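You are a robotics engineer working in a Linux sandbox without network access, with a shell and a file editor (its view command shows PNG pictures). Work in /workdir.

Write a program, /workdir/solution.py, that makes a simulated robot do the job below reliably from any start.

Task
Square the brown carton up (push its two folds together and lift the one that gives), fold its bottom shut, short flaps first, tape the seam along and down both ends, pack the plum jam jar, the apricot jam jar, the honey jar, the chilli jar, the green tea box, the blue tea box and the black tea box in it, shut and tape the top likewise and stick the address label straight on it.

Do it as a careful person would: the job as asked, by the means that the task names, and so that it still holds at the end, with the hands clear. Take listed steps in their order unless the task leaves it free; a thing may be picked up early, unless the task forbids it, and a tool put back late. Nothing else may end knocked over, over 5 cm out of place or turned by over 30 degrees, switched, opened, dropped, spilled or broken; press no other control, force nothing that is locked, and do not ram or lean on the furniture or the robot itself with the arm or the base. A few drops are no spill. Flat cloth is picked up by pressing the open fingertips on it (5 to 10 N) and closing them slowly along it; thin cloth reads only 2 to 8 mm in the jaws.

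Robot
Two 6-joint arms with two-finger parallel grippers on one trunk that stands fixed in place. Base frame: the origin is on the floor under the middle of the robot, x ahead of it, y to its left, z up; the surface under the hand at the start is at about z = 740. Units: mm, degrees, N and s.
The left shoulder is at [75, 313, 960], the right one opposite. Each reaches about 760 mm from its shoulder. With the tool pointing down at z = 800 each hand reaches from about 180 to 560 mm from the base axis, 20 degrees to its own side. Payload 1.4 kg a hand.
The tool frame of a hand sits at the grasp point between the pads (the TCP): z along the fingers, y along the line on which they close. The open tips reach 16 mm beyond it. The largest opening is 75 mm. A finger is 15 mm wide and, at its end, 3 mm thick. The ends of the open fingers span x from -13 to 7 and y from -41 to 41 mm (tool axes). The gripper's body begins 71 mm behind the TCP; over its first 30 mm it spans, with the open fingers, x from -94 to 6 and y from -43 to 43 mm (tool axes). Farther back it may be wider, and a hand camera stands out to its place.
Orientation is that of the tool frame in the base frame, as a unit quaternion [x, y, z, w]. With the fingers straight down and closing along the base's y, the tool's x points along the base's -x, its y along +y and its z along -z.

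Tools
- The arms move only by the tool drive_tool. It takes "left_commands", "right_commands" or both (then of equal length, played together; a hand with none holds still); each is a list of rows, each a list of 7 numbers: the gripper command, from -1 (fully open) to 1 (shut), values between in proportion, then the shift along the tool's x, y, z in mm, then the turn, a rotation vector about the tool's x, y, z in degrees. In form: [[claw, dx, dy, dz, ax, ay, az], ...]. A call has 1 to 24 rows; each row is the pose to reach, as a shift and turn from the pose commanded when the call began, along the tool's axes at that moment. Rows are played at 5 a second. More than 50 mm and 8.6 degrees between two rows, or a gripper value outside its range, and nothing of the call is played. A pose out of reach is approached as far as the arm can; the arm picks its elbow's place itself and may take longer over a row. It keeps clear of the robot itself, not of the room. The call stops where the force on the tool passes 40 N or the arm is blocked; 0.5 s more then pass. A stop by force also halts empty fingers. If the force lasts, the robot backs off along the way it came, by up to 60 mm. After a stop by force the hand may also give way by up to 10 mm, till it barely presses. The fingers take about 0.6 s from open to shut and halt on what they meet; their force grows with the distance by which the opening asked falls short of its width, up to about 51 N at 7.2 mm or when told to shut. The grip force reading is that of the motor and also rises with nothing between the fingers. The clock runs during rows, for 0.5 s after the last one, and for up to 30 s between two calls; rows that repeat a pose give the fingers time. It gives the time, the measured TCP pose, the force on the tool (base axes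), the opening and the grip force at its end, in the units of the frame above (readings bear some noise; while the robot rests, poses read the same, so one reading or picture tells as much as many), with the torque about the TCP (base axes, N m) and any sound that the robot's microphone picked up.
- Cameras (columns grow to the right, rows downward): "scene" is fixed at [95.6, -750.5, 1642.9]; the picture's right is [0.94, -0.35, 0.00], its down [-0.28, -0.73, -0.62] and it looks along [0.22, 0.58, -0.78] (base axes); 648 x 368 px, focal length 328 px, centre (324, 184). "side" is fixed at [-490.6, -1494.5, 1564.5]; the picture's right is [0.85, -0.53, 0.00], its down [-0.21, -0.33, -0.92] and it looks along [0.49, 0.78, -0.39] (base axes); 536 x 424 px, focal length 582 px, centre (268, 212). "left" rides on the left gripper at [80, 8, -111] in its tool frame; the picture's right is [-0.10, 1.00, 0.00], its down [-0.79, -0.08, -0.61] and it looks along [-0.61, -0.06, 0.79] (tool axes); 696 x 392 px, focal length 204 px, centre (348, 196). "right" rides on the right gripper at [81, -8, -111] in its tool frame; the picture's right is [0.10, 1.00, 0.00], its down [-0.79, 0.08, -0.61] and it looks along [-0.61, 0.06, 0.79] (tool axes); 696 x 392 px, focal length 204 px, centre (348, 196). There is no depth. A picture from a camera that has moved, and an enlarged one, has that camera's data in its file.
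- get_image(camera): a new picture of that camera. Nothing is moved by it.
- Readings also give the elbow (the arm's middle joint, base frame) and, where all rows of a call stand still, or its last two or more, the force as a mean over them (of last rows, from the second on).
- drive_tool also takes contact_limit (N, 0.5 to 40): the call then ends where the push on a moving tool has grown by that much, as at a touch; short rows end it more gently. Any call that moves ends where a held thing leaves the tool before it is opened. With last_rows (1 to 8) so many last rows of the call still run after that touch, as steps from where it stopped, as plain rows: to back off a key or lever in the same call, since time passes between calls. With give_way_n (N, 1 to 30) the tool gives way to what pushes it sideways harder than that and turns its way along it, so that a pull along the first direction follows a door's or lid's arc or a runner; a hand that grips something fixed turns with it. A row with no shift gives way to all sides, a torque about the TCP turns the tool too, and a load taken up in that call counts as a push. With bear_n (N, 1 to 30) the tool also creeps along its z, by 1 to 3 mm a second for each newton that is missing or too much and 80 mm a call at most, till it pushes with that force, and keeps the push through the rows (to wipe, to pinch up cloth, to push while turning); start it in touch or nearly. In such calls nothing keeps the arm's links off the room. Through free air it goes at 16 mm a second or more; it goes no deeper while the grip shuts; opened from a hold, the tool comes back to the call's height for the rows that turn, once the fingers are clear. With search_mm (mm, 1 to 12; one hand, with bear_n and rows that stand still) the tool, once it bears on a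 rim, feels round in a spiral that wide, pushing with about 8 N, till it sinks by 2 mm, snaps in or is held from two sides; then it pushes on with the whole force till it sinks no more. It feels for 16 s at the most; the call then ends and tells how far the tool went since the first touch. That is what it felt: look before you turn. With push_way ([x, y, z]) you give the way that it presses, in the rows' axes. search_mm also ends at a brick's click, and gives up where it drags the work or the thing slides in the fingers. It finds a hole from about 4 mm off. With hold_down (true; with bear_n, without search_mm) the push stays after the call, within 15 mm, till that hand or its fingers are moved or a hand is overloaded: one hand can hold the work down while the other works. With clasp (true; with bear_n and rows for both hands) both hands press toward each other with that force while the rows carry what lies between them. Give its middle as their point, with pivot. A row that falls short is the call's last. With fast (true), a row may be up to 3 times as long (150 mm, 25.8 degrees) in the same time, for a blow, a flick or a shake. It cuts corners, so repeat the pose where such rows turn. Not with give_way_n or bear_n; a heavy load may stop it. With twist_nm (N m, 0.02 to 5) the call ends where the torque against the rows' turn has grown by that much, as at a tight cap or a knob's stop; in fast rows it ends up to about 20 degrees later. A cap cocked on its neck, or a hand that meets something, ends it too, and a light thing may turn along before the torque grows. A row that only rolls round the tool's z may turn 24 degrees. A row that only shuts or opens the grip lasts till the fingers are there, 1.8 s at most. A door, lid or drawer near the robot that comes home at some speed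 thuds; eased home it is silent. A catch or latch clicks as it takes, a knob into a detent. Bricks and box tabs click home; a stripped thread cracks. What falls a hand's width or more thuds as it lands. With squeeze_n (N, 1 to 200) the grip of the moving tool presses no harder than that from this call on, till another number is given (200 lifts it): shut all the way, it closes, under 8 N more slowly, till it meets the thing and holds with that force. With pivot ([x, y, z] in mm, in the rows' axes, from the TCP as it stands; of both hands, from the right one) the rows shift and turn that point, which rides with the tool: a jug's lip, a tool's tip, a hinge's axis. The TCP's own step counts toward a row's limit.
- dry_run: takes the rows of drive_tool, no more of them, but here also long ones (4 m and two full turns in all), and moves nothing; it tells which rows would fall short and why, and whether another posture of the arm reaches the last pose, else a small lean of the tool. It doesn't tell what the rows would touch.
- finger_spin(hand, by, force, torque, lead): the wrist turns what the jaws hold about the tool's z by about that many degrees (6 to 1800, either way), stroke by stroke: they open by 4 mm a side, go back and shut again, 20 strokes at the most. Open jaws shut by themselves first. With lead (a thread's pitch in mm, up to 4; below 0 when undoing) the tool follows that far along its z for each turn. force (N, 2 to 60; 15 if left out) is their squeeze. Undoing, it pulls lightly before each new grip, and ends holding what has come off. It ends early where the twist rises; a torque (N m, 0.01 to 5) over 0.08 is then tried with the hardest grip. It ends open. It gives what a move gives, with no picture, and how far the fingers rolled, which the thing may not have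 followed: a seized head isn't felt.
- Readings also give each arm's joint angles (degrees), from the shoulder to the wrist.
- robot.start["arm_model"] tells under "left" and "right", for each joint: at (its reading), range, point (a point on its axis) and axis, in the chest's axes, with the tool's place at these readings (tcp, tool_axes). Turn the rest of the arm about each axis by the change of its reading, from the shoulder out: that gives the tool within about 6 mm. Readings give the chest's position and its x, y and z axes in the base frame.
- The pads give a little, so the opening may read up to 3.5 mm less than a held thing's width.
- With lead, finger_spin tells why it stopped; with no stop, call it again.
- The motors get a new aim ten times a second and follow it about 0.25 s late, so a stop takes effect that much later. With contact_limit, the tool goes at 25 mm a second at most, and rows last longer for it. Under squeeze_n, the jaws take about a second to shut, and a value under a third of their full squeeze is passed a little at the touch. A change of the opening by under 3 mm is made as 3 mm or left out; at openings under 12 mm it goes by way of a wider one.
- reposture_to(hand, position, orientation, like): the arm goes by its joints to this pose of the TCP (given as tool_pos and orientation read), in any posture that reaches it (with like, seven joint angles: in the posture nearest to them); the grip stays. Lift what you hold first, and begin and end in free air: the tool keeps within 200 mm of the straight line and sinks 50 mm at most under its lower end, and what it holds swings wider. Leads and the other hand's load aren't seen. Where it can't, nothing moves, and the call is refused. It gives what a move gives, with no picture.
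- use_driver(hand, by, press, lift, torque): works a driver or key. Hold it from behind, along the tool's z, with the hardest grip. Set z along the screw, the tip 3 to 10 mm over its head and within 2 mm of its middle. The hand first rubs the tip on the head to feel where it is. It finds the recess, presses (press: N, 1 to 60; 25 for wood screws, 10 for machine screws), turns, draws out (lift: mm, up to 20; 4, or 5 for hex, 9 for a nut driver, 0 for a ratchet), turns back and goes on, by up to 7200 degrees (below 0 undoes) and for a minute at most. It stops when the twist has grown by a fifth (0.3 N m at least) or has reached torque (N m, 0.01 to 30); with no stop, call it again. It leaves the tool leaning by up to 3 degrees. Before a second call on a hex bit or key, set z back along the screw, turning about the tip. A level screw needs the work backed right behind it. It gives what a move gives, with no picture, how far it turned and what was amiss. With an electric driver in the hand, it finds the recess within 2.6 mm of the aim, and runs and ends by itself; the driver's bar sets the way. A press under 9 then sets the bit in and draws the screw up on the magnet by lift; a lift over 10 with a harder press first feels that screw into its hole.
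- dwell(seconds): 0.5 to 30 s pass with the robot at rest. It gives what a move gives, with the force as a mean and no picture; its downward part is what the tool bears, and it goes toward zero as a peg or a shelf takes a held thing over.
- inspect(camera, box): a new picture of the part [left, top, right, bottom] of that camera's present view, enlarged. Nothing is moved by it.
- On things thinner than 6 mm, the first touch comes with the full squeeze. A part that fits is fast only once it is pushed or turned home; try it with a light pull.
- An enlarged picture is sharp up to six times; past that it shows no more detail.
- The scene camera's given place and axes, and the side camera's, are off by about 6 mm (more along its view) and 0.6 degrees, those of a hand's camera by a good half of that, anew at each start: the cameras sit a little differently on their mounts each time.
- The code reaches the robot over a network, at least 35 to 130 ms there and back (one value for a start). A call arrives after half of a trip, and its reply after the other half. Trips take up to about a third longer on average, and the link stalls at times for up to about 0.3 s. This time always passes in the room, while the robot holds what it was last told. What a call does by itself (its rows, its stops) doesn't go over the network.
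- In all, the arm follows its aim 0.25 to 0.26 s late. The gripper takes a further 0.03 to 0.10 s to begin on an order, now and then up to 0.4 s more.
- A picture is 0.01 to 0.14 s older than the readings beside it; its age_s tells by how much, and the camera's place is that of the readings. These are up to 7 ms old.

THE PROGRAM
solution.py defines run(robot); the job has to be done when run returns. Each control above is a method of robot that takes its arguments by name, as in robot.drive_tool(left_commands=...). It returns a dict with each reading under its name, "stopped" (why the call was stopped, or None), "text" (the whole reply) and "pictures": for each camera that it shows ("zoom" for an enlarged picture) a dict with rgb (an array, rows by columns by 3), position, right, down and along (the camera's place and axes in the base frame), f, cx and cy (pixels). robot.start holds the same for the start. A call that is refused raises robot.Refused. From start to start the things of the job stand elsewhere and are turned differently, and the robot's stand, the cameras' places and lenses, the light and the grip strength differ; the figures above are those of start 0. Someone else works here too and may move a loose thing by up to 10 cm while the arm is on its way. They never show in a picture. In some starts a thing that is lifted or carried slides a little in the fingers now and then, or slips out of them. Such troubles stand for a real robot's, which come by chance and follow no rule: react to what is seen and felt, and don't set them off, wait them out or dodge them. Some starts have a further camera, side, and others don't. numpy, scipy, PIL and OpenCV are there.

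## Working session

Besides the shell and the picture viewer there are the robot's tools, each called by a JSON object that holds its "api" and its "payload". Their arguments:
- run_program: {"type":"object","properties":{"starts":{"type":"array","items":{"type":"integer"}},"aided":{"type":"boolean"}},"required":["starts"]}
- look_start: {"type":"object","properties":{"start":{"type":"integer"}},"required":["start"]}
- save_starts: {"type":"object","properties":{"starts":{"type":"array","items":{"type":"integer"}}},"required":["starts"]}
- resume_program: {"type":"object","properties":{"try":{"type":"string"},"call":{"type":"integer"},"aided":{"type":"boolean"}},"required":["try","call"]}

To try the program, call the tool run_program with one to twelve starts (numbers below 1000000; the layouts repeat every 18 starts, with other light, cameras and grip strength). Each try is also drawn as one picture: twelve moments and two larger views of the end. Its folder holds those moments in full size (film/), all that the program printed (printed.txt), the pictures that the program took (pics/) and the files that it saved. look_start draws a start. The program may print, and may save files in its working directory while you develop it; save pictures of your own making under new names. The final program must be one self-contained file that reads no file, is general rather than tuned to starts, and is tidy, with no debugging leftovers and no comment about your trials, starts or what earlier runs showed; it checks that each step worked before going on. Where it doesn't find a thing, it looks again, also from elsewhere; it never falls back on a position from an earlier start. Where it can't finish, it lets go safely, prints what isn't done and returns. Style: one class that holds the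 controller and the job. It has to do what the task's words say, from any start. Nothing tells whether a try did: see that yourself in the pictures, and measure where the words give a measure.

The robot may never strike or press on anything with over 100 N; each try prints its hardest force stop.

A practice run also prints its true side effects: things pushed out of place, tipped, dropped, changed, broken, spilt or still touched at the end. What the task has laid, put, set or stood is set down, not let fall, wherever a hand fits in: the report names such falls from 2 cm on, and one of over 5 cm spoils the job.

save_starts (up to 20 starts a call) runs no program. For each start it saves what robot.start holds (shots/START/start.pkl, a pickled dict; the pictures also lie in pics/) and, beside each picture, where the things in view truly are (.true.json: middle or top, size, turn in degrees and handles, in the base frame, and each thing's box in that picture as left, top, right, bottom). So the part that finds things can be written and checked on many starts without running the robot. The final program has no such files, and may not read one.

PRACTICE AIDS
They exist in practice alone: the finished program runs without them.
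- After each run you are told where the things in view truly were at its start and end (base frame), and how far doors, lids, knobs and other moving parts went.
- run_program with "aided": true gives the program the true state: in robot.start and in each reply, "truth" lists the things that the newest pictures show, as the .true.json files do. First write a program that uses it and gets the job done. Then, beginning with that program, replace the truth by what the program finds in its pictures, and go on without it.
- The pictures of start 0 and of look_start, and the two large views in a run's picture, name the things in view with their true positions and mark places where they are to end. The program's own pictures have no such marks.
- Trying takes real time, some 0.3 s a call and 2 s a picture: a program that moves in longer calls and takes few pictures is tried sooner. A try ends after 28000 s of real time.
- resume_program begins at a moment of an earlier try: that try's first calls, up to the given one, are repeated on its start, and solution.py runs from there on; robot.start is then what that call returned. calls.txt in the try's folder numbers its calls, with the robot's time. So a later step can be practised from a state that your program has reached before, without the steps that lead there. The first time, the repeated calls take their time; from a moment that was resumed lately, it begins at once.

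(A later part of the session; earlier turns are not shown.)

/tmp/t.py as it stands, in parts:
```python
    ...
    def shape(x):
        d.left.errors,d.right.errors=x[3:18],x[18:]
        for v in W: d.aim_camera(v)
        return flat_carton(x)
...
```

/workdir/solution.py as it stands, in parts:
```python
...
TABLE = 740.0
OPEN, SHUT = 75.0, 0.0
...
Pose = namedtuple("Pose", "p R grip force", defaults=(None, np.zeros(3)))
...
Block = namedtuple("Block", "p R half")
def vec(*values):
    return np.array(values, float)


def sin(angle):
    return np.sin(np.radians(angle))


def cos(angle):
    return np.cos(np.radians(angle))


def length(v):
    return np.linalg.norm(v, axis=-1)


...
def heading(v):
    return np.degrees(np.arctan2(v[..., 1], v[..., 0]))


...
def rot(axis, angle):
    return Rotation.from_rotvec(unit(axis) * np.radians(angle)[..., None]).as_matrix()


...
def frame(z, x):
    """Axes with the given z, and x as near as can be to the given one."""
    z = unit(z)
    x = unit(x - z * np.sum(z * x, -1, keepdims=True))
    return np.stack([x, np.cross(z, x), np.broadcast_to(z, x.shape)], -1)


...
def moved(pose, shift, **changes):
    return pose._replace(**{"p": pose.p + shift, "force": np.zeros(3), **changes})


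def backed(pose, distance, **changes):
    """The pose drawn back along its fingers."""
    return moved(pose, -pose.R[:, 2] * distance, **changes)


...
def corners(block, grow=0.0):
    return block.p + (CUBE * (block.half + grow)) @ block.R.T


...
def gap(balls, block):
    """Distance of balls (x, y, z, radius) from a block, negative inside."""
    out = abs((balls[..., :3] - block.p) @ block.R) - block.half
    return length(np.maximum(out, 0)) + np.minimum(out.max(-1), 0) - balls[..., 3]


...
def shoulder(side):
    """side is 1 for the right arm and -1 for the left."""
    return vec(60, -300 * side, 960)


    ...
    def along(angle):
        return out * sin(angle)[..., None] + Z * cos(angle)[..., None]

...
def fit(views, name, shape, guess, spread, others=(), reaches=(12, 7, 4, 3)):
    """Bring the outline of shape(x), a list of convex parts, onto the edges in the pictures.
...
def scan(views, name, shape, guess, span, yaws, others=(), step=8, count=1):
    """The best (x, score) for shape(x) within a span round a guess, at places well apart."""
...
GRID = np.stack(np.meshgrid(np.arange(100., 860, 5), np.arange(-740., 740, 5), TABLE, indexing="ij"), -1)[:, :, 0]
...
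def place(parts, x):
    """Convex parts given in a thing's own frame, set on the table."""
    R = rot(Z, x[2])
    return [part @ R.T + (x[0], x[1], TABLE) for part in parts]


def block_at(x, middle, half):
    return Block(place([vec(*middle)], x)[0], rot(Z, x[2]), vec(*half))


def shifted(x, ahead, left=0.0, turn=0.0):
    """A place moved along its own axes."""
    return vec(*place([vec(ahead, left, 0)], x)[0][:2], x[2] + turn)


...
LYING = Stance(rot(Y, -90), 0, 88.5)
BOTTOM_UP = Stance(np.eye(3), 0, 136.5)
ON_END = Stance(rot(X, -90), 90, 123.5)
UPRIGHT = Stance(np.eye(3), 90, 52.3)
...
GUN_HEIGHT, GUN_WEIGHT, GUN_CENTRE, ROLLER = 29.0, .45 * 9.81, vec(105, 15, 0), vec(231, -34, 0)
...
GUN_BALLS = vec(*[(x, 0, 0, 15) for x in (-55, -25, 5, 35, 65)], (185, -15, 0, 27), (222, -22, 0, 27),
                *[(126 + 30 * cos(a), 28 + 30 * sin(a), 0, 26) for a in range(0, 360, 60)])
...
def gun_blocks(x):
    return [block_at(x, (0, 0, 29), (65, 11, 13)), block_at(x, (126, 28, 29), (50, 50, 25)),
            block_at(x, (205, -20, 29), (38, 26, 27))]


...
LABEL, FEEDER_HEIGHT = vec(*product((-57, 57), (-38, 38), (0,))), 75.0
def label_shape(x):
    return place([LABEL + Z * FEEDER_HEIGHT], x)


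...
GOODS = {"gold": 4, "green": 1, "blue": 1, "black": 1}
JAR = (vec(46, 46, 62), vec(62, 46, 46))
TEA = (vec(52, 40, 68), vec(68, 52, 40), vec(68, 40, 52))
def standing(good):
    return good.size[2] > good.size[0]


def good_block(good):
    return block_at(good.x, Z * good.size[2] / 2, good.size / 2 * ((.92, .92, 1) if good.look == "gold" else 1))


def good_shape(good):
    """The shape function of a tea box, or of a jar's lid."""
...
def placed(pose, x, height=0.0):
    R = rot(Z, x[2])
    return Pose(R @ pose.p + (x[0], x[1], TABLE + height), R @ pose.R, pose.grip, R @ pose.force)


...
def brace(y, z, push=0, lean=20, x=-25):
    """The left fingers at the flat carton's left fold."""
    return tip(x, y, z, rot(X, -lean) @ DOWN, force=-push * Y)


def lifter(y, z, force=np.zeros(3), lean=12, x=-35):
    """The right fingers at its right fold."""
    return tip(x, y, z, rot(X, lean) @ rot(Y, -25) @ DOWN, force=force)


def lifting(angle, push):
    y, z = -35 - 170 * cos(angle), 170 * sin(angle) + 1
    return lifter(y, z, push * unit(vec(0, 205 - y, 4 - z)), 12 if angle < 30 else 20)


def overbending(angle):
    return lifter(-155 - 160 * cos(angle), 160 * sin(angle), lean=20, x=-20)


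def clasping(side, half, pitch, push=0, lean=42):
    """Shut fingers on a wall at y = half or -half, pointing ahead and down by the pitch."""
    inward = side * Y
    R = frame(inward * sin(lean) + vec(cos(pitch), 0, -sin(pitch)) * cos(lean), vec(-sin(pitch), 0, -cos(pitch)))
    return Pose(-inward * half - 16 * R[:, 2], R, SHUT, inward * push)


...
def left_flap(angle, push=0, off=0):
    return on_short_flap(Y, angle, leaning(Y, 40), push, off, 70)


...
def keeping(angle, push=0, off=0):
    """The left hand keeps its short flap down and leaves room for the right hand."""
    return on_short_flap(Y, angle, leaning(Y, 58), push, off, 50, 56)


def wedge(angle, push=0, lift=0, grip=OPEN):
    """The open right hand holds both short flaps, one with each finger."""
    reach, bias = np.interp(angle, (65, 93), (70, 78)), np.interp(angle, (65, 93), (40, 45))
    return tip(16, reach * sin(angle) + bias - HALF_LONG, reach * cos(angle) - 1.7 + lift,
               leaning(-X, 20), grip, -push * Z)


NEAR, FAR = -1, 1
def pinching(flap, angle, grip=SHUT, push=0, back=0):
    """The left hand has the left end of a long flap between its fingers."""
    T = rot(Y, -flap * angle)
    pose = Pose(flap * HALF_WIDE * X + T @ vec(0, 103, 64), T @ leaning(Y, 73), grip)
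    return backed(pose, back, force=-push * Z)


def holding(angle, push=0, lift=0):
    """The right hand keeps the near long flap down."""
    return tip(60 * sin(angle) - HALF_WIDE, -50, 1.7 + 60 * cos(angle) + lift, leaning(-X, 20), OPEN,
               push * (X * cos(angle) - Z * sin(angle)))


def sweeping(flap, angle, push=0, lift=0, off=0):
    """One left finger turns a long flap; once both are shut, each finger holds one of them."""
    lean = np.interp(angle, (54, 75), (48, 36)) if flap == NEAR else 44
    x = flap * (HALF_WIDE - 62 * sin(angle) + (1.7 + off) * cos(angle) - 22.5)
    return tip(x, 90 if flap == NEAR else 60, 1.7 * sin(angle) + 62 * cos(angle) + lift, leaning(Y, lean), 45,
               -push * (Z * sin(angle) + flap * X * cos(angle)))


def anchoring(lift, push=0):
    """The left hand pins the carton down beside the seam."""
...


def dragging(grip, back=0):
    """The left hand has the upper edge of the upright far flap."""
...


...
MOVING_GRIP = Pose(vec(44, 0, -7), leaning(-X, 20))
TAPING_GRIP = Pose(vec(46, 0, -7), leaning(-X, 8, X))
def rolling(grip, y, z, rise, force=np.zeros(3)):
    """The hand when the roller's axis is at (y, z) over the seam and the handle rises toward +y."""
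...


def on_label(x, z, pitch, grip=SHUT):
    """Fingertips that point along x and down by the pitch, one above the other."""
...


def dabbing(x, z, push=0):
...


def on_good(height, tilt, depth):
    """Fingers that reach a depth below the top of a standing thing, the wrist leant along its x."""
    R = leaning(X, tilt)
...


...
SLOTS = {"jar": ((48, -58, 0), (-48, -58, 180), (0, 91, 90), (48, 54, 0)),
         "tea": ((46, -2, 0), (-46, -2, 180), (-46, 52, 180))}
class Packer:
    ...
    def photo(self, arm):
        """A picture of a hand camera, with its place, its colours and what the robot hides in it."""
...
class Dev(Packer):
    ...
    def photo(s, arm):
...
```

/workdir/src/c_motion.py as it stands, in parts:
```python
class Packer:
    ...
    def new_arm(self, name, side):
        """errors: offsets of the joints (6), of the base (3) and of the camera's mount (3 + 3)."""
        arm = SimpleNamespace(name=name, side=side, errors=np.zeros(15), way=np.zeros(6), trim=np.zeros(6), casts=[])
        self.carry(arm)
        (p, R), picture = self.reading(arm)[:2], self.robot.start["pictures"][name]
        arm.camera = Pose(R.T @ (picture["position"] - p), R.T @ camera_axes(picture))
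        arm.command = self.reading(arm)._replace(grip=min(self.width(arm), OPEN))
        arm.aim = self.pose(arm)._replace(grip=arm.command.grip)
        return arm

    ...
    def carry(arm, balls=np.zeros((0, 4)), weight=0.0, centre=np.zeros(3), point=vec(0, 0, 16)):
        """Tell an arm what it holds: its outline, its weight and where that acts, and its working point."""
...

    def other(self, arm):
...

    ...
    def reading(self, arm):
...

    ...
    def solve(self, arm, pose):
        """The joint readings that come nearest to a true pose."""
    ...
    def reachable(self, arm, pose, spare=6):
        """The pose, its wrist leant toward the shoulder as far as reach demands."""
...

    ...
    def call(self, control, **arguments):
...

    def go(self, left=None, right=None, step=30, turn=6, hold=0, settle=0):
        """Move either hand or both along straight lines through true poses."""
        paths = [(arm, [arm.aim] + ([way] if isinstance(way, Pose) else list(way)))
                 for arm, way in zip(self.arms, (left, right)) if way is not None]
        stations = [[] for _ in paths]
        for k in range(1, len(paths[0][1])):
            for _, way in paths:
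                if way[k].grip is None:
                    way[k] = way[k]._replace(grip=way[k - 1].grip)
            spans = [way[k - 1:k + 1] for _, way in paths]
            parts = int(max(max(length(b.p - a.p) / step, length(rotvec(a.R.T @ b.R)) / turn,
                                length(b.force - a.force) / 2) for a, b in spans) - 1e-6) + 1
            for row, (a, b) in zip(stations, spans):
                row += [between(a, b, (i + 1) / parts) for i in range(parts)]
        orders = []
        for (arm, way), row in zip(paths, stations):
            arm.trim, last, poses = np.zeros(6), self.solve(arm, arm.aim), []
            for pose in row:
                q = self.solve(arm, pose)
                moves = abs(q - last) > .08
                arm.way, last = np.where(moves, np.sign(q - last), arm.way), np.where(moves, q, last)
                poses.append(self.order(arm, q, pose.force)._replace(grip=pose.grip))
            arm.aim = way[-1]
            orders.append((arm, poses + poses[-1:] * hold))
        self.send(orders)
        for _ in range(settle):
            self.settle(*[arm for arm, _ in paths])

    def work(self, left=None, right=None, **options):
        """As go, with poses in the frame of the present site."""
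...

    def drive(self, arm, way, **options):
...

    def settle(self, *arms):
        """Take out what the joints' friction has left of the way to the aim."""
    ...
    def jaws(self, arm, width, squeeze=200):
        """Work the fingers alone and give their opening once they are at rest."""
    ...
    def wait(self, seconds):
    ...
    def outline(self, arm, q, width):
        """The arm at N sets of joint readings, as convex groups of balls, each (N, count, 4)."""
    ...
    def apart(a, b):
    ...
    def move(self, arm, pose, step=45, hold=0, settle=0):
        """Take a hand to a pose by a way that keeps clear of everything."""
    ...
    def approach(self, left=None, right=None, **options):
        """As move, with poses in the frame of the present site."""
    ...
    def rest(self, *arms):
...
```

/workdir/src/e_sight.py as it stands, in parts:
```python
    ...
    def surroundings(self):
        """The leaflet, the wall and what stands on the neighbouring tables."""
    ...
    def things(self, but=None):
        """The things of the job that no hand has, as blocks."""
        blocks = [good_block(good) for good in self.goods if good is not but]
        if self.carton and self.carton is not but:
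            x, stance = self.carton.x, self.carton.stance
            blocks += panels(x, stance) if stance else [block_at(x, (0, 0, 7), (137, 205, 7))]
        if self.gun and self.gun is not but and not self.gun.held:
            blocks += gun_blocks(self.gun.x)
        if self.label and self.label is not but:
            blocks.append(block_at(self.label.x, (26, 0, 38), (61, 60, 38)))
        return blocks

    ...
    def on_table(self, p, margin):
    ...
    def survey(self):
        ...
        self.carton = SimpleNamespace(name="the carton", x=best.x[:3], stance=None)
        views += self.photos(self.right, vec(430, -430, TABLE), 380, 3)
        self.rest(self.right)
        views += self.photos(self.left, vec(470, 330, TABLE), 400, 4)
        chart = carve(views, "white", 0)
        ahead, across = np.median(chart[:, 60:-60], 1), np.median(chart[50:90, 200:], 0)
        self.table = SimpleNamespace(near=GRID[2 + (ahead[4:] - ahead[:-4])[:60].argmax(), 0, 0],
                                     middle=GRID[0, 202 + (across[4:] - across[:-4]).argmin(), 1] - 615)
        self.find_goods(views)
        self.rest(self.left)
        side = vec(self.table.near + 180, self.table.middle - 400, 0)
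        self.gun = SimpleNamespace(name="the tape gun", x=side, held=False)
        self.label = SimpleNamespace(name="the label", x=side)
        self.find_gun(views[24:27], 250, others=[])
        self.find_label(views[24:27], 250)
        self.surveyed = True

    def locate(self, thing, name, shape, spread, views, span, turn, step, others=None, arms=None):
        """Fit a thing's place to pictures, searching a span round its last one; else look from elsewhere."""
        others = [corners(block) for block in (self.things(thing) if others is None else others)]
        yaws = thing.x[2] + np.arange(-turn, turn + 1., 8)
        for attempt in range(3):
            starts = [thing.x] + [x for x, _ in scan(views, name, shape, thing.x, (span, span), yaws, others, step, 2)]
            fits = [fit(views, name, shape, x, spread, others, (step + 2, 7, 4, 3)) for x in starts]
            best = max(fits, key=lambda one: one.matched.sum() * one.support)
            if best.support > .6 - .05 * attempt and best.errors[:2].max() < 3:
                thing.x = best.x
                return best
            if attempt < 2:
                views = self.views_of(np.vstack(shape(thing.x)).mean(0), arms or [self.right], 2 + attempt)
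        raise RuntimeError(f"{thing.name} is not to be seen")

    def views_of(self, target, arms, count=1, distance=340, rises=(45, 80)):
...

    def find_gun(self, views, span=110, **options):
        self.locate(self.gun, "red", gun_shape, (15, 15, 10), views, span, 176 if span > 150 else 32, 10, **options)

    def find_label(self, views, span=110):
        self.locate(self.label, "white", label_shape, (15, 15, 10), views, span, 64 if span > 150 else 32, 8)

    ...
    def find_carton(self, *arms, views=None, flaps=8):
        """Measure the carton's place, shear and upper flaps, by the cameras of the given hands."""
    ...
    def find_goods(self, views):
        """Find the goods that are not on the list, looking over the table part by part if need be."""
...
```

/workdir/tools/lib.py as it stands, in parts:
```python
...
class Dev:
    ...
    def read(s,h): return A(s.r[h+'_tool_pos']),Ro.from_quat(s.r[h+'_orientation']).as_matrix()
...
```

```bash
cd /workdir; python3 - <<'E'
s=open('/workdir/src/e_sight.py').read()
s=s.replace('''        self.find_goods(views)
        self.rest(self.left)
        side =''','''        self.rest(self.left)
        side =''').replace('''        self.find_label(views[24:27], 250)
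''','''        self.find_label(views[24:27], 250)
        self.find_goods(views)
''').replace('''        self.label = SimpleNamespace(name="the label", x=side)
        self.find_gun(views[24:27], 250, others=[])
''','''        self.find_gun(views[24:27], 250)
        self.label = SimpleNamespace(name="the label", x=side)
''').replace("step, others=None, arms=None):","step, arms=None):").replace("(self.things(thing) if others is None else others)","self.things(thing)").replace("span=110, **options):","span=110):").replace("32, 10, **options)","32, 10)")
open('/workdir/src/e_sight.py','w').write(s)
E
cat > src/f_goods.py <<'E'
    # ------------------------------------------------------------ where the work is done

    def spot(self, name):
        """Where the carton stands for each part of the job, within both hands' reach and on the table."""
        near = self.table.near
        if name == "packing":
            ahead = max(390, near + 115) - 60
            aside = np.sqrt(430 ** 2 - ahead ** 2)
            return vec(60 + ahead, 300 - aside, heading(vec(aside, ahead)))
        return {"folding": vec(max(415, near + 120), -55, 10), "taping": vec(max(425, near + 120), -65, 54),
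                "turning": vec(max(435, near + 130), -50, 0), "closing": vec(max(405, near + 115), -55, 54)}[name]

    def reserved(self):
        """The room that the carton still needs on the table."""
        blocks = [block_at(self.spot("packing"), (0, 0, 50), (105, 140, 50))]
        if self.carton.stance is not UPRIGHT:
            blocks.append(block_at(self.spot("turning"), (10, -15, 50), (195, 165, 50)))
        if self.carton.stance is None:
            blocks.append(block_at(self.carton.x, (10, -37, 50), (175, 135, 50)))
        return blocks

    def low_passes(self, arm):
        """Poses close over the table that an arm still has to go through with the carton."""
        flat, poses = self.carton.x, []
        if self.carton.stance is None:
            if arm is self.left:
                poses += [brace(213, 0), brace(207, 15, 0, 30), brace(145, 12, 0, 35), brace(80, 8, 0, 60, -15)]
            else:
                poses += [lifter(-215, 3), lifting(30, 0), lifting(60, 0), overbending(90), lifter(-245, 190)]
            poses = [placed(pose, flat) for pose in poses]
            poses += [placed(clasping(arm.side, half, 32), shifted(flat, -30, -37), 90) for half in (122, 150)]
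        if self.carton.stance is not UPRIGHT:
            poses += [placed(clasping(arm.side, half, 25), self.spot("turning") - (20, 0, 0), 120) for half in (87, 115)]
        return poses

    def swept(self, arm):
        """The balls of an arm in all its low passes."""
        q = [self.solve(arm, pose) for pose in self.low_passes(arm)]
        return np.hstack(self.outline(arm, vec(*q), SHUT)).reshape(-1, 4) if q else np.zeros((0, 4))

    def leeway(self, blocks, arm):
        """How far each block is from the carton's reserved room and an arm's low passes."""
        zones, balls = self.reserved(), self.swept(arm)
        return vec(*[min(gap(balls, block).min(initial=999) - 4,
                         *[gap(np.c_[corners(block), np.zeros(8)], zone).min() for zone in zones]) for block in blocks])

    # ------------------------------------------------------------ taking and putting

    def take(self, arm, thing, pose, width, squeeze, balls, **load):
        """Shut the fingers on a thing at a pose and lift it off the table. balls is its outline."""
        self.drive(arm, pose, step=15, settle=1)
        if abs(self.jaws(arm, SHUT, squeeze) + 1.5 - width) > 5:
            raise RuntimeError(f"the {arm.name} hand has missed {thing.name}")
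        arm.held, arm.source, arm.girth = thing, pose, self.width(arm)
        self.carry(arm, np.c_[(balls[:, :3] - pose.p) @ pose.R, balls[:, 3]], **load)
        self.drive(arm, self.reachable(arm, moved(pose, 40 * Z, grip=SHUT)), step=15)
        self.check_hold(arm)

    def check_hold(self, arm):
        if self.width(arm) < arm.girth - 6:
            raise RuntimeError(f"{arm.held.name} has left the {arm.name} hand")

    def put(self, arm, pose, opening):
        """Set down what a hand holds close above a pose, let go and draw back."""
        pose = pose._replace(grip=SHUT)
        self.drive(arm, self.reachable(arm, moved(pose, 20 * Z)), step=20, settle=1)
        self.check_hold(arm)
        self.drive(arm, moved(pose, -3 * Z), step=7, hold=1)
        self.carry(arm)
        self.drive(arm, pose, hold=1)
        arm.held = None
        self.jaws(arm, min(arm.girth + opening, OPEN))
        self.drive(arm, self.reachable(arm, moved(pose, 45 * Z, grip=None)), step=15, hold=1)

    def grips(self, good, tilts, depth, packing=False):
        """The ways to take a good, the roomiest first: room, its axes as it would stand, the hand in them."""
        if not standing(good):
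            yaws, tilts, axes = (0,) if good.look == "gold" else (0, 180), (50, 58), frame(X, Z)
        else:
            yaws, axes = range(0, 360, 10 if good.look == "gold" else 180 if packing else 90), np.eye(3)
        ways = [(rot(Z, yaw) @ axes, on_good(good.size.max() / 2, tilt, depth)) for yaw, tilt in product(yaws, tilts)]
        poses = [self.hand_on(good, *way) for way in ways]
        blocks = self.surroundings() + self.things(good)
        room = np.minimum(self.room(self.left, poses, blocks, 70), self.room(self.left, [
            self.reachable(self.left, moved(pose, 45 * Z)) for pose in poses], blocks, 70))
        return sorted(((each, *way) for each, way in zip(room, ways)), key=lambda way: -way[0])

    @staticmethod
    def hand_on(good, axes, hand):
        return placed(Pose(axes @ hand.p, axes @ hand.R), good.x, good.floor + good.size[2] / 2)

    def take_good(self, good, axes, hand):
        arm, was = self.left, good.x
        self.move(arm, self.reachable(arm, moved(self.hand_on(good, axes, hand), 50 * Z, grip=70)), hold=2)
        self.check_good(good, [self.photo(arm)])
        if length(good.x[:2] - was[:2]) > 22:
            raise RuntimeError("a good is not where it was")
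        pose, block = self.hand_on(good, axes, hand), good_block(good)
        self.drive(arm, self.reachable(arm, moved(pose, 30 * Z)), step=20, settle=1)
        width = 46 if good.look == "gold" else abs(axes[:, 1]) @ good.size
        self.take(arm, good, pose, width, 20, np.c_[corners(block, -14), np.full(8, 16)])

    def check_good(self, good, views):
        """Measure a good anew; if it isn't there, strike it off the list."""
        others = [corners(block) for block in self.things(good)]
        turn = .01 if good.size is JAR[0] else 10
        x = scan(views, good.look, good_shape(good), good.x, (20, 20), good.x[2:], others, 4)[0][0]
        result = fit(views, good.look, good_shape(good), x, (8, 8, turn), others, (8, 5, 3))
        if result.support < .45:
            self.goods.remove(good)
            raise RuntimeError("a good is not where it was")
        good.x = result.x

    def set_aside(self, good):
        """Stand a good on a free spot, within easy reach if there is one."""
        spots = GRID[::4, ::4].reshape(-1, 3)
        reach = length((spots - shoulder(-1))[:, :2])
        keep = self.on_table(spots, 42) & (reach > 230) & (reach < 600) & (spots[:, 1] > 100)
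        spots, reach = spots[keep], reach[keep]
        blocks, balls = self.things(good), np.c_[spots + 35 * Z, np.full(len(spots), 32)]
        free = np.min([gap(balls, block) for block in blocks], 0)
        clear = self.leeway([Block(spot + 35 * Z, np.eye(3), vec(30, 30, 35)) for spot in spots], self.left)
        merit = np.minimum(free, 42) - .15 * np.maximum(reach - 480, 0) - 99 * ((clear < 14) | (free < 15))
        merit -= .01 * length(spots[:, :2] - good.x[:2])
        order = [k for k in np.argsort(-merit)[:40] if merit[k] > -50]
        options, tilts = [], set()
        for room, axes, hand in self.grips(good, range(0, 70, 10), 25):
            if room > 3 and order and round(hand.R[2, 2], 2) not in tilts:
                tilts.add(round(hand.R[2, 2], 2))
                places = [(k, vec(*spots[k, :2], yaw)) for k in order for yaw in range(0, 360, 20)]
                rooms = self.room(self.left, [placed(hand, x, good.size.max() / 2) for _, x in places],
                                  self.surroundings() + blocks, 68)
                options += [(2 * min(room, there, 18) + .1 * min(there, 40) + merit[k], axes, hand, x)
                            for there, (k, x) in zip(rooms, places) if there > 3]
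        if not options:
            raise RuntimeError("there is no way to move a good")
        _, axes, hand, x = max(options, key=lambda option: option[0])
        self.take_good(good, axes, hand)
        pose = placed(hand, x, good.size.max() / 2)
        self.move(self.left, self.reachable(self.left, moved(pose, 45 * Z)), step=30)
        self.put(self.left, pose, 22)
        crosswise = good.look != "gold" and abs(axes[:, 1]) @ good.size > 46
        good.x, good.size = x + (0, 0, 90 * crosswise), (JAR if good.look == "gold" else TEA)[0]
        self.check_good(good, [self.photo(self.left)])

    def all_goods(self):
        if len(self.goods) < sum(GOODS.values()):
            self.find_goods([])
        return [good for good in self.goods if not good.packed]

    def make_room(self):
        """Move the goods that are in the way of the work on the carton."""
        for _ in range(10):
            goods = self.all_goods()
            leeway = self.leeway([good_block(good) for good in goods], self.left)
            if leeway.min(initial=99) > 6:
                return self.rest(self.left)
            self.set_aside(max((good for good, each in zip(goods, leeway) if each <= 6),
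                               key=lambda good: self.grips(good, range(0, 70, 20), 25)[0][0]))
        raise RuntimeError("there is no room for the carton")

    def pack_next(self):
        """Pack one good, jars first, or bring one within reach that can't be packed from where it is."""
        arm, goods = self.left, self.all_goods()
        ready = [(*self.grips(good, (-8,), 14, True)[0], good) for good in goods if standing(good)]
        jars = [good for good in goods if good.look == "gold"]
        ready = [way for way in ready if way[0] > 8 and (way[-1].look == "gold" or not jars)]
        if not ready:
            return self.set_aside(max(jars or goods, key=lambda good: self.grips(good, range(0, 70, 20), 25)[0][0]))
        _, axes, hand, good = max(ready, key=lambda way: way[0])
        done = sum(other.packed and (other.look == "gold") == bool(jars) for other in self.goods)
        x, y, yaw = SLOTS["jar" if jars else "tea"][done]
        floor = 7 if abs(y) > 20 else 3.5
        self.take_good(good, axes, hand)
        self.find_carton(self.right, views=[self.photo(self.right)])
        slot = shifted(self.carton.x, x, y, yaw)
        pose = placed(hand, slot, floor + good.size[2] / 2)
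        over = shifted(self.carton.x, .85 * x, np.clip(y, 0, 75))
        shaft = [self.reachable(arm, Pose(vec(*where[:2], TABLE + z), pose.R))
                 for where, z in ((over, 285), (over, 210), (slot, 150))]
        self.move(arm, shaft[0], step=35)
        self.drive(arm, shaft[1:], step=20)
        self.put(arm, pose, 12)
        good.x, good.floor, good.packed = slot, floor, True
        self.drive(arm, shaft[:0:-1])

    def pack(self):
        self.rest(self.left)
        self.views_of(vec(*self.carton.x[:2], TABLE + 90), [self.right], distance=400, rises=(35, 55))
        for _ in range(20):
            if sum(good.packed for good in self.goods) == sum(GOODS.values()):
                return self.rest(self.left, self.right)
            self.attempt(self.pack_next, [self.left])
        raise RuntimeError("the goods don't come within reach")

E
cat > src/g_carton.py <<'E'
    # ------------------------------------------------------------ opening and turning the carton

    def square_up(self):
        """Push the folds together, lift the right one, and bend the tube past square so that it stays."""
        carton, was = self.carton, self.carton.x
        self.site = (was, 0)
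        self.approach(brace(220, 150), lifter(-215, 150), hold=2)
        self.find_carton(*self.arms, views=[self.photo(arm) for arm in self.arms])
        if length(carton.x[:2] - was[:2]) > 20:
            raise RuntimeError("the carton is not where it was")
        self.site = (carton.x, 0)
        self.work(brace(213, 15), lifter(-215, 20), settle=1)
        self.work(brace(213, -6), lifter(-215, 3), step=5)
        self.work(brace(207, -6, 5), lifter(-207, 3, 5 * Y), step=6)
        for stages, step, hold in (([(7, 7)], 8, 0), ([(7, 26)], 8, 3), ([(12, 24), (18, 18), (25, 13)], 10, 0),
                                   ([(35, 9), (45, 7)], 14, 0)):
            self.work([brace(207, -6, push) for _, push in stages], [lifting(*stage) for stage in stages],
                      step=step, hold=hold)
        left, right = (self.pose(arm) for arm in self.arms)
        if length(left.p + 16 * left.R[:, 2] - right.p - 16 * right.R[:, 2]) > 404:
            self.work([brace(213, -6)] * 2, [lifting(25, 0), lifter(-215, 10)], step=10)
            raise RuntimeError("the carton doesn't open")
        stages = (60, 5), (75, 4), (90, 4)
        self.work([brace(207, -6, push) for _, push in stages], [lifting(*stage) for stage in stages], step=14)
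        self.work(brace(207, 15, 0, 30, -15), step=8)
        self.work([brace(145, 12, 0, 35, -15), brace(80, 8, 0, 60, -15)],
                  [lifter(y, 160, lean=20, x=-20) for y in (-100, -160)], step=10)
        self.work(right=[overbending(angle) for angle in range(90, 146, 5)], step=12)
        self.wait(30)
        self.work(right=[overbending(angle) for angle in range(140, 69, -10)], step=20)
        self.work([brace(125, 30, 0, 60, -15), brace(145, 230)], [lifter(-245, 200, lean=20, x=-20)] * 2)
        carton.x, carton.stance = np.r_[shifted(carton.x, 0, -37), np.zeros(5)], LYING
        self.find_carton(*self.arms, flaps=3)
        if abs(carton.x[3]) > 15:
            raise RuntimeError("the carton doesn't stay square")

    def clasp(self, x, height, half, pitch, push=6, lean=42):
        """Take the carton between both hands' shut fingers, at a place whose y runs from right hand to left."""
        def both(*stages):
            return [[moved(clasping(arm.side, half + off, tilt, force, lean), lift * Z, force=arm.side * force * Y)
                     for off, lift, tilt, force in stages] for arm in self.arms]

        self.site = (x, height)
        self.approach(*[way[0] for way in both((55, 110, max(pitch, 55), 0))])
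        self.work(*both((25, 20, pitch, 0), (20, 0, pitch, 0)), hold=2, settle=1)
        self.work(*both((0, 0, pitch, 0), (0, 0, pitch, push)), step=8, hold=2)

    def bring(self, stages, half, push=6, lean=42):
        """Lead the clasped carton through (place, height, pitch) stages, then let go of it."""
        self.go(*[[placed(clasping(arm.side, half, pitch, push, lean), x, height) for x, height, pitch in stages]
                  for arm in self.arms], step=12, turn=3.5, hold=1)
        x, height, pitch = stages[-1]
        self.site = (x, height)
        self.work(*[[clasping(arm.side, half + off, pitch, 0, lean) for off in (0, 25)] for arm in self.arms], step=10)
        self.work(*[moved(clasping(arm.side, half + 70, 72, 0, lean), 60 * Z) for arm in self.arms])

    def tumble(self, start, low, goal, high, half, pitches):
        """Lift the carton off-centre between two fingertips, so that it swings down by a quarter turn."""
        self.clasp(start, low, half, pitches[0])
        stages = [(start[:3] + (goal - start[:3]) * t, high * sin(90 * t) + low * cos(90 * t) + 14,
                   pitches[0] + (pitches[1] - pitches[0]) * t) for t in np.linspace(0, 1, 9)]
        self.bring(stages + [(goal, high + 4, pitches[1]), (goal, high - 3, pitches[1])], half)

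    def stand_bottom_up(self):
        carton, goal = self.carton, self.spot("folding")
        self.tumble(shifted(carton.x, -30), 90, goal, 166.5, 122, (32, 95))
        carton.x, carton.stance = np.r_[goal, np.zeros(5)], BOTTOM_UP
        self.find_carton(*self.arms)

    def turn_upright(self):
        carton, goal = self.carton, self.spot("turning")
        if carton.stance is BOTTOM_UP:
            self.tumble(shifted(carton.x, 0, 45, -90), 123, goal, 165, 87, (60, 95))
            carton.x, carton.stance = np.r_[shifted(goal, 13, 0, 90), np.zeros(5)], ON_END
            self.find_carton(*self.arms)
        goal = goal - (20, 0, 0)
        self.tumble(shifted(carton.x, 0, 33, -90), 120, goal, 84, 87, (25, 102))
        carton.x, carton.stance = np.r_[shifted(goal, 0, 0, 90), np.zeros(5)], UPRIGHT
        self.find_carton(*self.arms)

    def drag_to(self, name):
        """Slide the open, upright carton to a spot by its far flap."""
        carton, goal = self.carton, self.spot(name)
        for _ in range(3):
            start = carton.x[:3]
            if length(start[:2] - goal[:2]) < 18 and abs(start[2] - goal[2]) < 6:
                return
            self.site = (start, 102.5)
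            self.approach(dragging(49, 70))
            self.work(dragging(49, 40), settle=1)
            self.work(dragging(49), step=15)
            self.jaws(self.left, SHUT)
            self.go([placed(dragging(SHUT), start + (goal - start) * t, 102.5) for t in np.linspace(.2, 1, 5)],
                    step=15, turn=4, settle=1)
            self.site = (goal, 102.5)
            self.jaws(self.left, 26)
            self.work(dragging(26, 70))
            self.shift_carton(goal)
            self.find_carton(*self.arms)
        raise RuntimeError("the carton doesn't slide into place")

    def shift_carton(self, x):
        """Note the carton's new place; what is packed goes along."""
        self.goods = [good for good in self.goods if not good.packed]
        self.carton.x = np.r_[x, self.carton.x[3:]]

    # ------------------------------------------------------------ folding

    def crease_short_flaps(self, height, right, most):
        """Bend both short flaps past shut and hold them there, so that they spring back only a little."""
        def both(angles, push=0, off=0):
            return [[flap(angle, min(max(angle, 0) / 10, push), off) for angle in angles] for flap in (left_flap, right)]

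        self.site = (self.carton.x, height)
        self.approach(moved(left_flap(-15, 0, 25), 70 * Z), moved(right(-15, 0, 15), 70 * Z))
        self.work(left_flap(-15, 0, 15), right(-15, 0, 10), hold=1, settle=1)
        self.work(*both(np.linspace(0, 48, 5), 4.5), step=15, hold=1)
        self.work(*both(np.linspace(60, most, 5), 4.5), step=15, hold=1)
        self.wait(20)
        self.work(*both((100, 85, 70, 52), off=6))
        self.work(moved(left_flap(52, 0, 6), vec(0, 35, 70)), moved(right(52, 0, 6), 40 * Z))

    def hold_short_flaps(self, rest, push):
        """The left hand pushes its flap down until the right hand has both."""
        self.work(keeping(rest, 0, 15), wedge(rest, 0, 25))
        self.work([keeping(rest + 5), keeping(80, 4), keeping(100, 4.5)], step=10, hold=1)
        self.settle(self.right)
        self.work(right=[wedge(rest), wedge(75, 3), wedge(85, 3.5), wedge(93, 3.5)], step=8, hold=1)
        pressing = [wedge(100 if push > 6 else 91)._replace(force=vec(0, 1.2, -force)) for force in np.linspace(5.5, push, 3)]
        self.work([keeping(92, 1), keeping(85, 0, 8), moved(keeping(85, 0, 8), vec(0, 65, 55))], pressing, step=15)

    def free_short_flaps(self):
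        self.work(right=[wedge(93), wedge(93, grip=26), wedge(93, grip=SHUT), wedge(93, 0, 75, SHUT)])

    def pinch_flap(self, flap):
        self.work(pinching(flap, 0, 60, back=60), settle=1)
        self.work(pinching(flap, 0, 60), step=15)
        if not 1 < self.jaws(self.left, SHUT) < 8:
            raise RuntimeError("the left hand has missed a long flap")
        self.work([pinching(flap, angle, push=4) for angle in (0, 15, 30, 42)], step=10, turn=4, hold=1)

    def shut_far_flap(self, first):
        stages = [(first, 0)] + [stage for stage in ((8, 6), (20, 7), (33, 7), (45, 7), (60, 7), (75, 8), (86, 9), (90, 18))
                                 if stage[0] > first]
        self.work([sweeping(FAR, *stage) for stage in stages], step=8, hold=1)
        self.work(right=[holding(90), holding(90, 0, 30), moved(holding(90, 0, 70), vec(-50, -90, 0))])
        self.carton.x[4:] = 90
        self.find_carton(self.right)
        if self.carton.x[6:].min() < 75:
            raise RuntimeError("the long flaps are not shut")

    def fold_bottom(self):
        """Short flaps, then long flaps, which the left hand keeps shut. The near one also steers the carton."""
        start, goal = self.carton.x[:3], self.spot("taping")
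        self.crease_short_flaps(187, right_flap, 112)
        self.carton.x[4:6] = 70
        self.find_carton(*self.arms)
        start = self.carton.x[:3]
        self.site = (start, 187)
        self.approach(keeping(65, 0, 60), wedge(65, 0, 70))
        self.hold_short_flaps(65, 5.5)
        self.pinch_flap(NEAR)
        self.free_short_flaps()
        self.go(*[[placed(pose, start + (goal - start) * t, 187) for t in np.linspace(0, 1, 7)[1:]]
                  for pose in (pinching(NEAR, 42, push=2), wedge(93, 0, 75, SHUT))], step=12, turn=3, hold=2)
        self.shift_carton(goal)
        self.site = (goal, 187)
        self.work([pinching(NEAR, angle, push=4) for angle in (55, 65, 72)], step=10, turn=4, hold=1)
        self.work(right=holding(72, 0, 30), settle=1)
        self.work(right=[holding(72), holding(72, 6)], step=10, hold=1)
        self.work(pinching(NEAR, 70, 15), hold=2)
        self.work([pinching(NEAR, 66, 15, back=25), pinching(NEAR, 60, 15, back=60)])
        self.work(right=[holding(80, 7), holding(90, 11)], step=8, hold=1)
        self.pinch_flap(FAR)
        self.work([pinching(FAR, angle, push=4) for angle in (55, 65, 72)], step=10, turn=4, hold=1)
        self.wait(10)
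        self.work([pinching(FAR, angle, push=2) for angle in (60, 45)], step=10, turn=5)
        self.work(pinching(FAR, 42, 26), hold=2)
        self.work(pinching(FAR, 42, 26, back=60))
        self.work([moved(sweeping(FAR, 38, 0, 35), vec(6, y, 0)) for y in (70, 0)], settle=1)
        self.shut_far_flap(38)

    def fold_top(self):
        """Likewise on the packed carton, which is heavy enough for the long flaps to be pushed over."""
        self.crease_short_flaps(102.5, right_top_flap, 106)
        self.hold_short_flaps(60, 11)
        self.work([sweeping(NEAR, 0, 0, 50, 12), sweeping(NEAR, 0, 0, 0, 12)], settle=1)
        self.work([sweeping(NEAR, *stage) for stage in ((0, 0), (8, 6), (20, 8), (33, 8), (45, 8), (54, 8))],
                  step=8, hold=2)
        self.free_short_flaps()
        self.work([sweeping(NEAR, *stage) for stage in ((62, 9), (75, 10), (88, 11))], step=8, hold=1)
        self.work(right=holding(88, 0, 30), settle=1)
        self.work(right=[holding(88), holding(90, 14)], step=10, hold=1)
        self.work([sweeping(NEAR, 88), sweeping(NEAR, 88, 0, 100), sweeping(FAR, 0, 0, 50, 12),
                   sweeping(FAR, 0, 0, 0, 12)], settle=1)
        self.shut_far_flap(0)

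E
cat > src/h_tape.py <<'E'
    # ------------------------------------------------------------ the tape gun

    def gun_room(self, places, grip):
        """The right hand's room at the gun's handle, for each place of the gun."""
        poses = [placed(grip, x, GUN_HEIGHT) for x in places]
        blocks = self.surroundings() + self.things(self.gun)
        return np.minimum(self.room(self.right, poses, blocks, 49),
                          self.room(self.right, [moved(pose, 45 * Z) for pose in poses], blocks, 49))

    def parking(self):
        """A place out of the way where the hand can take the gun by either grip."""
        places = vec(*product(range(200, 560, 20), range(-640, -200, 20), [*range(-140, -30, 10), *range(30, 141, 10)]))
        balls = places[:, None, :] * (1, 1, 0) + GUN_BALLS[:, :3] @ rot(Z, places[:, 2]).transpose(0, 2, 1)
        balls = np.dstack([balls + Z * (TABLE + GUN_HEIGHT), np.broadcast_to(GUN_BALLS[:, 3], balls.shape[:2])])
        free = np.min([gap(balls, block).min(1) for block in self.things(self.gun) + self.reserved()], 0)
        keep = self.on_table(balls[:, 4:], 8).all(1) & (free > 12)
        places, balls, free = places[keep], balls[keep], free[keep]
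        merit = np.min([free, self.gun_room(places, MOVING_GRIP), self.gun_room(places, TAPING_GRIP)], 0)
        best = np.argsort(-merit)[:150]
        swept = self.swept(self.right)[None]
        passing = self.apart(balls[best], swept).min(1) if swept.size else merit[best]
        if np.minimum(merit[best], passing).max(initial=0) < 4:
            raise RuntimeError("there is no place for the tape gun")
        return places[best[np.minimum(merit[best], passing).argmax()]]

    def take_gun(self, grip):
        arm, gun = self.right, self.gun
        was = gun.x
        self.move(arm, self.reachable(arm, backed(placed(grip, was, GUN_HEIGHT), 80, grip=60)), hold=2)
        self.find_gun([self.photo(arm)])
        if length(gun.x[:2] - was[:2]) > 25:
            raise RuntimeError("the tape gun is not where it was")
        pose = placed(grip, gun.x, GUN_HEIGHT)
        self.drive(arm, backed(pose, 40, grip=49), step=20, settle=1)
        gun.grip = grip
        self.take(arm, gun, pose, 23, 200, np.c_[place([GUN_BALLS[:, :3] + Z * GUN_HEIGHT], gun.x)[0], GUN_BALLS[:, 3]],
                  weight=GUN_WEIGHT, centre=(GUN_CENTRE - grip.p) @ grip.R, point=(ROLLER - grip.p) @ grip.R)

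    def lay_gun(self, x):
        arm, gun = self.right, self.gun
        self.move(arm, moved(placed(gun.grip, x, GUN_HEIGHT), 45 * Z), step=20)
        self.put(arm, placed(gun.grip, x, GUN_HEIGHT), 28)
        gun.x = x

    def move_gun(self, x):
        """Lay the gun at a place, by a grip that the hand can reach at both ends."""
        grip = max((MOVING_GRIP, TAPING_GRIP), key=lambda grip: self.gun_room([self.gun.x, x], grip).min())
        self.take_gun(grip)
        self.lay_gun(x)
        self.find_gun([self.photo(self.right)])

    def park_gun(self):
        if self.gun_room([self.gun.x], TAPING_GRIP)[0] < 4 or self.leeway(gun_blocks(self.gun.x), self.right).min() < 0:
            self.move_gun(self.parking())

    def tape(self, height):
        """Roll the tape up one end wall, along the seam and down the other, and cut it there."""
        arm, gun = self.right, self.gun

        def roll(*stages, **options):
            self.work(right=[rolling(gun.grip, *stage) for stage in stages], **{"step": 8, "hold": 1, **options})

        def roller():
            p, R = self.pose(arm)[:2]
            return (p + R @ arm.point - (*self.carton.x[:2], TABLE + height)) @ rot(Z, self.carton.x[2])

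        self.take_gun(TAPING_GRIP)
        self.site, self.heard = (self.carton.x, height), []
        self.approach(right=rolling(gun.grip, -200, 50, 85), step=20)
        roll((-175, -20, 92), (-150, -46, 94), step=20, settle=2)
        roll((-130, -46, 94), (-130, -46, 94, 6.5 * Y), (-130, -46, 94, 6.5 * Y), (-130, -10, 94, 6.5 * Y))
        for z in range(-5, 40, 5):
            roll((-130, z, 94, 2 * Y))
            if roller()[1] > -119:
                break
        roll((-112, 16, 92), (-110, 14, 92, -6.5 * Z), step=6)
        roll((-60, 14, 86, -8 * Z), (-15, 14, 84, -10 * Z))
        self.work([sweeping(FAR, 90), sweeping(FAR, 90, 0, 25), moved(anchoring(30), 25 * Y), anchoring(10)])
        self.work([anchoring(0), anchoring(0, 15)], step=8, hold=1)
        roll((60, 14, 62, -8 * Z), (108, 14, 45, -6.5 * Z), turn=3)
        roll((112, 14, 42), (130, 14, 42), (138, 0, 42), (134, -10, 42))
        roll((131, -10, 42, -6.5 * Y), (131, -10, 42, -6.5 * Y), (131, -46, 40, -6.5 * Y))
        roll((131, -46, 58, -3 * Y), turn=3)
        roll((140, -50, 58), (180, -50, 58))
        roll((180, 50, 62), (60, 50, 80), (-170, 50, 90), step=20)
        self.work([anchoring(0), anchoring(40)])
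        self.rest(self.left)
        self.lay_gun(gun.x)
        self.find_carton(*self.arms)
        if self.carton.x[6:].min() < 75:
            raise RuntimeError("the tape doesn't hold the flaps")

E
cat > src/i_label.py <<'E'
    # ------------------------------------------------------------ the label

    def turn_for_label(self, home):
        """Slide the shut carton round until its seam runs across, clear of the gun's own place."""
        carton = self.carton
        start = carton.x[:3]
        goal = vec(max(420, self.table.near + 115), max(-50, shifted(home, 126, 28)[1] + 215), 8)
        self.clasp(start, 60, 124, 75, 9, 24)
        self.bring([(start + (goal - start) * t, 60, 75) for t in np.linspace(0, 1, 7)[1:]], 124, 9, 24)
        self.shift_carton(goal)
        self.find_carton(*self.arms)

    def take_label(self):
        arm, label = self.right, self.label
        self.find_label(self.views_of(label_shape(label.x)[0].mean(0), [arm], 2, 260, (55, 90)))
        self.site = (label.x, FEEDER_HEIGHT)
        pitches = np.arange(35, 66, 5)
        room = self.room(arm, [placed(on_label(-39, 2, pitch), *self.site) for pitch in pitches], self.surroundings())
        pitch = pitches[np.minimum(room, 12).argmax()]
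        self.approach(right=on_label(-95, 25, pitch, 49))
        self.work(right=on_label(-70, 2, pitch, 49), settle=1)
        self.work(right=on_label(-39, 2, pitch, 49), step=10, settle=1)
        self.jaws(arm, SHUT, 20)
        self.work(right=[on_label(-60, 6, pitch), on_label(-110, 25, pitch), on_label(-120, 110, pitch)], step=8)
        self.carry(arm, vec(*product((-25, 25), (0,), (25, 70, 110), (20,))))

    def stick_label(self):
        """Lay the label's far end on the near flap, press it on, let go, and dab the rest down."""
        arm = self.right
        self.site = (shifted(self.carton.x, -42, 0, 90), 102.5)
        self.approach(dabbing(120, 80), on_label(-12, 120, 35))
        self.work(right=on_label(-12, 80, 35), settle=2)
        self.work(right=on_label(-12, 64, 35), step=5)
        self.work(right=[on_label(x, z, 35) for x, z in ((-24, 45), (-32, 25), (-36, 12), (-38, 4))], step=8, hold=1)
        self.work(dabbing(45, 20), settle=1)
        self.work([dabbing(45, 0), dabbing(45, 0, 8)], step=8, hold=1)
        self.jaws(arm, 14)
        self.carry(arm)
        self.work(right=[backed(on_label(-38, 4, 35, 14), back) for back in (15, 40)], step=6)
        self.work(right=moved(backed(on_label(-38, 4, 35, 14), 100), 30 * Z))
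        stops = 45, 20, -5, -28, -48
        for a, b in zip(stops, stops[1:]):
            self.work([dabbing(a, 0), dabbing(a, 12), dabbing(b, 12), dabbing(b, 0), dabbing(b, 0, 8)], step=10, hold=1)
        self.work([dabbing(stops[-1], 0), dabbing(stops[-1], 70)])

E
cat > src/j_job.py <<'E'
    # ------------------------------------------------------------ the job

    def recover(self, arms):
        """Free the hands after trouble: what they still hold goes back, what they lost is looked for."""
        for arm in arms:
            lost = arm.held if arm.held and self.width(arm) < arm.girth - 6 else None
            if lost:
                arm.held = None
                self.carry(arm)
            if not arm.held and self.width(arm) < 20:
                self.jaws(arm, 25)
            self.drive(arm, self.reachable(arm, moved(backed(arm.aim, 25), 25 * Z)), step=15, hold=1)
            self.resume(arm)
            if arm.held:
                self.move(arm, self.reachable(arm, moved(arm.source, 45 * Z, grip=SHUT)), step=20)
                self.put(arm, arm.source, 22)
            elif lost is self.gun and lost:
                self.gun.x = vec(*arm.aim.p[:2], self.gun.x[2])
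                self.find_gun(self.views_of(vec(*arm.aim.p[:2], TABLE), [arm], 3), 250)
            elif lost:
                self.goods.remove(lost)
        self.rest(*arms)

    def attempt(self, step, arms, *arguments):
        """Do a step; after trouble, free the given hands and try again."""
        for tries_left in (3, 2, 1, 0):
            try:
                return step(*arguments)
            except RuntimeError as trouble:
                if not tries_left:
                    raise
                print(f"Trying again: {trouble}.")
                self.recover(arms)

    def open_carton(self):
        self.park_gun()
        self.rest(self.right)
        self.make_room()
        self.square_up()

    def steps(self):
        both, right = self.arms, [self.right]
        yield "finding the things", self.survey
        home = self.gun.x
        yield "squaring the carton up", lambda: self.attempt(self.open_carton, both)
        yield "standing it bottom up", self.stand_bottom_up
        yield "folding the bottom", self.fold_bottom
        yield "taping the bottom", lambda: self.tape(187)
        yield "turning it upright", self.turn_upright
        yield "sliding it to the goods", lambda: self.drag_to("packing")
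        yield "packing", self.pack
        yield "sliding it back", lambda: self.drag_to("closing")
        yield "folding the top", self.fold_top
        yield "taping the top", lambda: self.tape(102.5)
        yield "turning it for the label", lambda: self.turn_for_label(home)
        yield "putting the tape gun back", lambda: self.attempt(self.move_gun, right, home)
        yield "taking the label", self.take_label
        yield "sticking the label on", self.stick_label
        yield "drawing the hands back", lambda: self.rest(*both)

E
python3 - <<'E'
s=open('/workdir/src/c_motion.py').read()
s=s.replace('''way=np.zeros(6), trim=np.zeros(6), casts=[])
''','''way=np.zeros(6), trim=np.zeros(6),
                              casts=[], held=None)
''')
s=s.replace('''    def go(self, left=None''','''    def resume(self, arm):
        """In free air after a stop: make the commanded pose known again."""
        self.call("reposture_to", hand=arm.name, position=list(self.reply[arm.name + "_tool_pos"]),
                  orientation=list(self.reply[arm.name + "_orientation"]), like=list(self.reply[arm.name + "_joint angles"]))

    def go(self, left=None''').replace('''        """In free air after a stop: make the commanded pose known again."""
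''','''        """In free air after a stop: make the commanded pose known again."""
        arm.command = self.reading(arm)._replace(grip=arm.command.grip)
''')
open('/workdir/src/c_motion.py','w').write(s)
s=open('/workdir/src/e_sight.py').read()
s=s.replace('''        blocks = [good_block(good) for good in self.goods if good is not but]
''','''        away = [id(thing) for thing in (but, self.left.held, self.right.held)]
        blocks = [good_block(good) for good in self.goods if id(good) not in away]
''').replace("if self.gun and self.gun is not but and not self.gun.held:","if self.gun and id(self.gun) not in away:").replace(', x=side, held=False)',', x=side)')
open('/workdir/src/e_sight.py','w').write(s)
E
grep -n "def main" -A14 $(ls -d runs/060*)/solution.py | cut -c1-300
```

```text
390:def main(robot):
391-    d=Dev(robot,state=STATE)
392-    C,u,v=upright(d); L=d.truth['address label']; c=A(L['centre']); a=rot(Z,L['yaw']+90)@X
393-    def look(tag,P=None):
394-        d.zoom('scene',d.pose('right')[0]+A(30,0,-10) if P is None else P,300); L=d.truth['address label']; print(tag,L['centre'],L['size'],L['yaw'],L['tilt'],L['foot_top_z'],d.r['right_gripper_width'])
395-    d.zoom('scene',A(720,-150,810),260)
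396-    T=c-a*39+Z*2; p,R,_=label_pose(T,a,35)
397-    d.move(right=(p-R[:,2]*40+Z*110,R,-.3)); d.go(right=(p-R[:,2]*40,R),settle=1); d.go(right=(p,R),step=10,settle=2); look('open'); d.pic('right')
398-    d.jaws('right',1,squeeze_n=10); d.jaws('right',1); look('shut'); d.pic('right'); d.mark('pinched')
399-    d.go(right=(p+Z*15-a*8,R),step=6); look('up15')
400-    d.go(right=(p+Z*40-a*15,R),step=8); look('up40')
401-    d.go(right=(p+Z*90-a*20,R),step=10); look('up90'); d.pic('right')
402-    d.go(right=(p+Z*150-a*20,R),step=15); look('up150'); d.pic('right'); d.mark('label')
403-def run(robot):
404-    try: main(robot)
```

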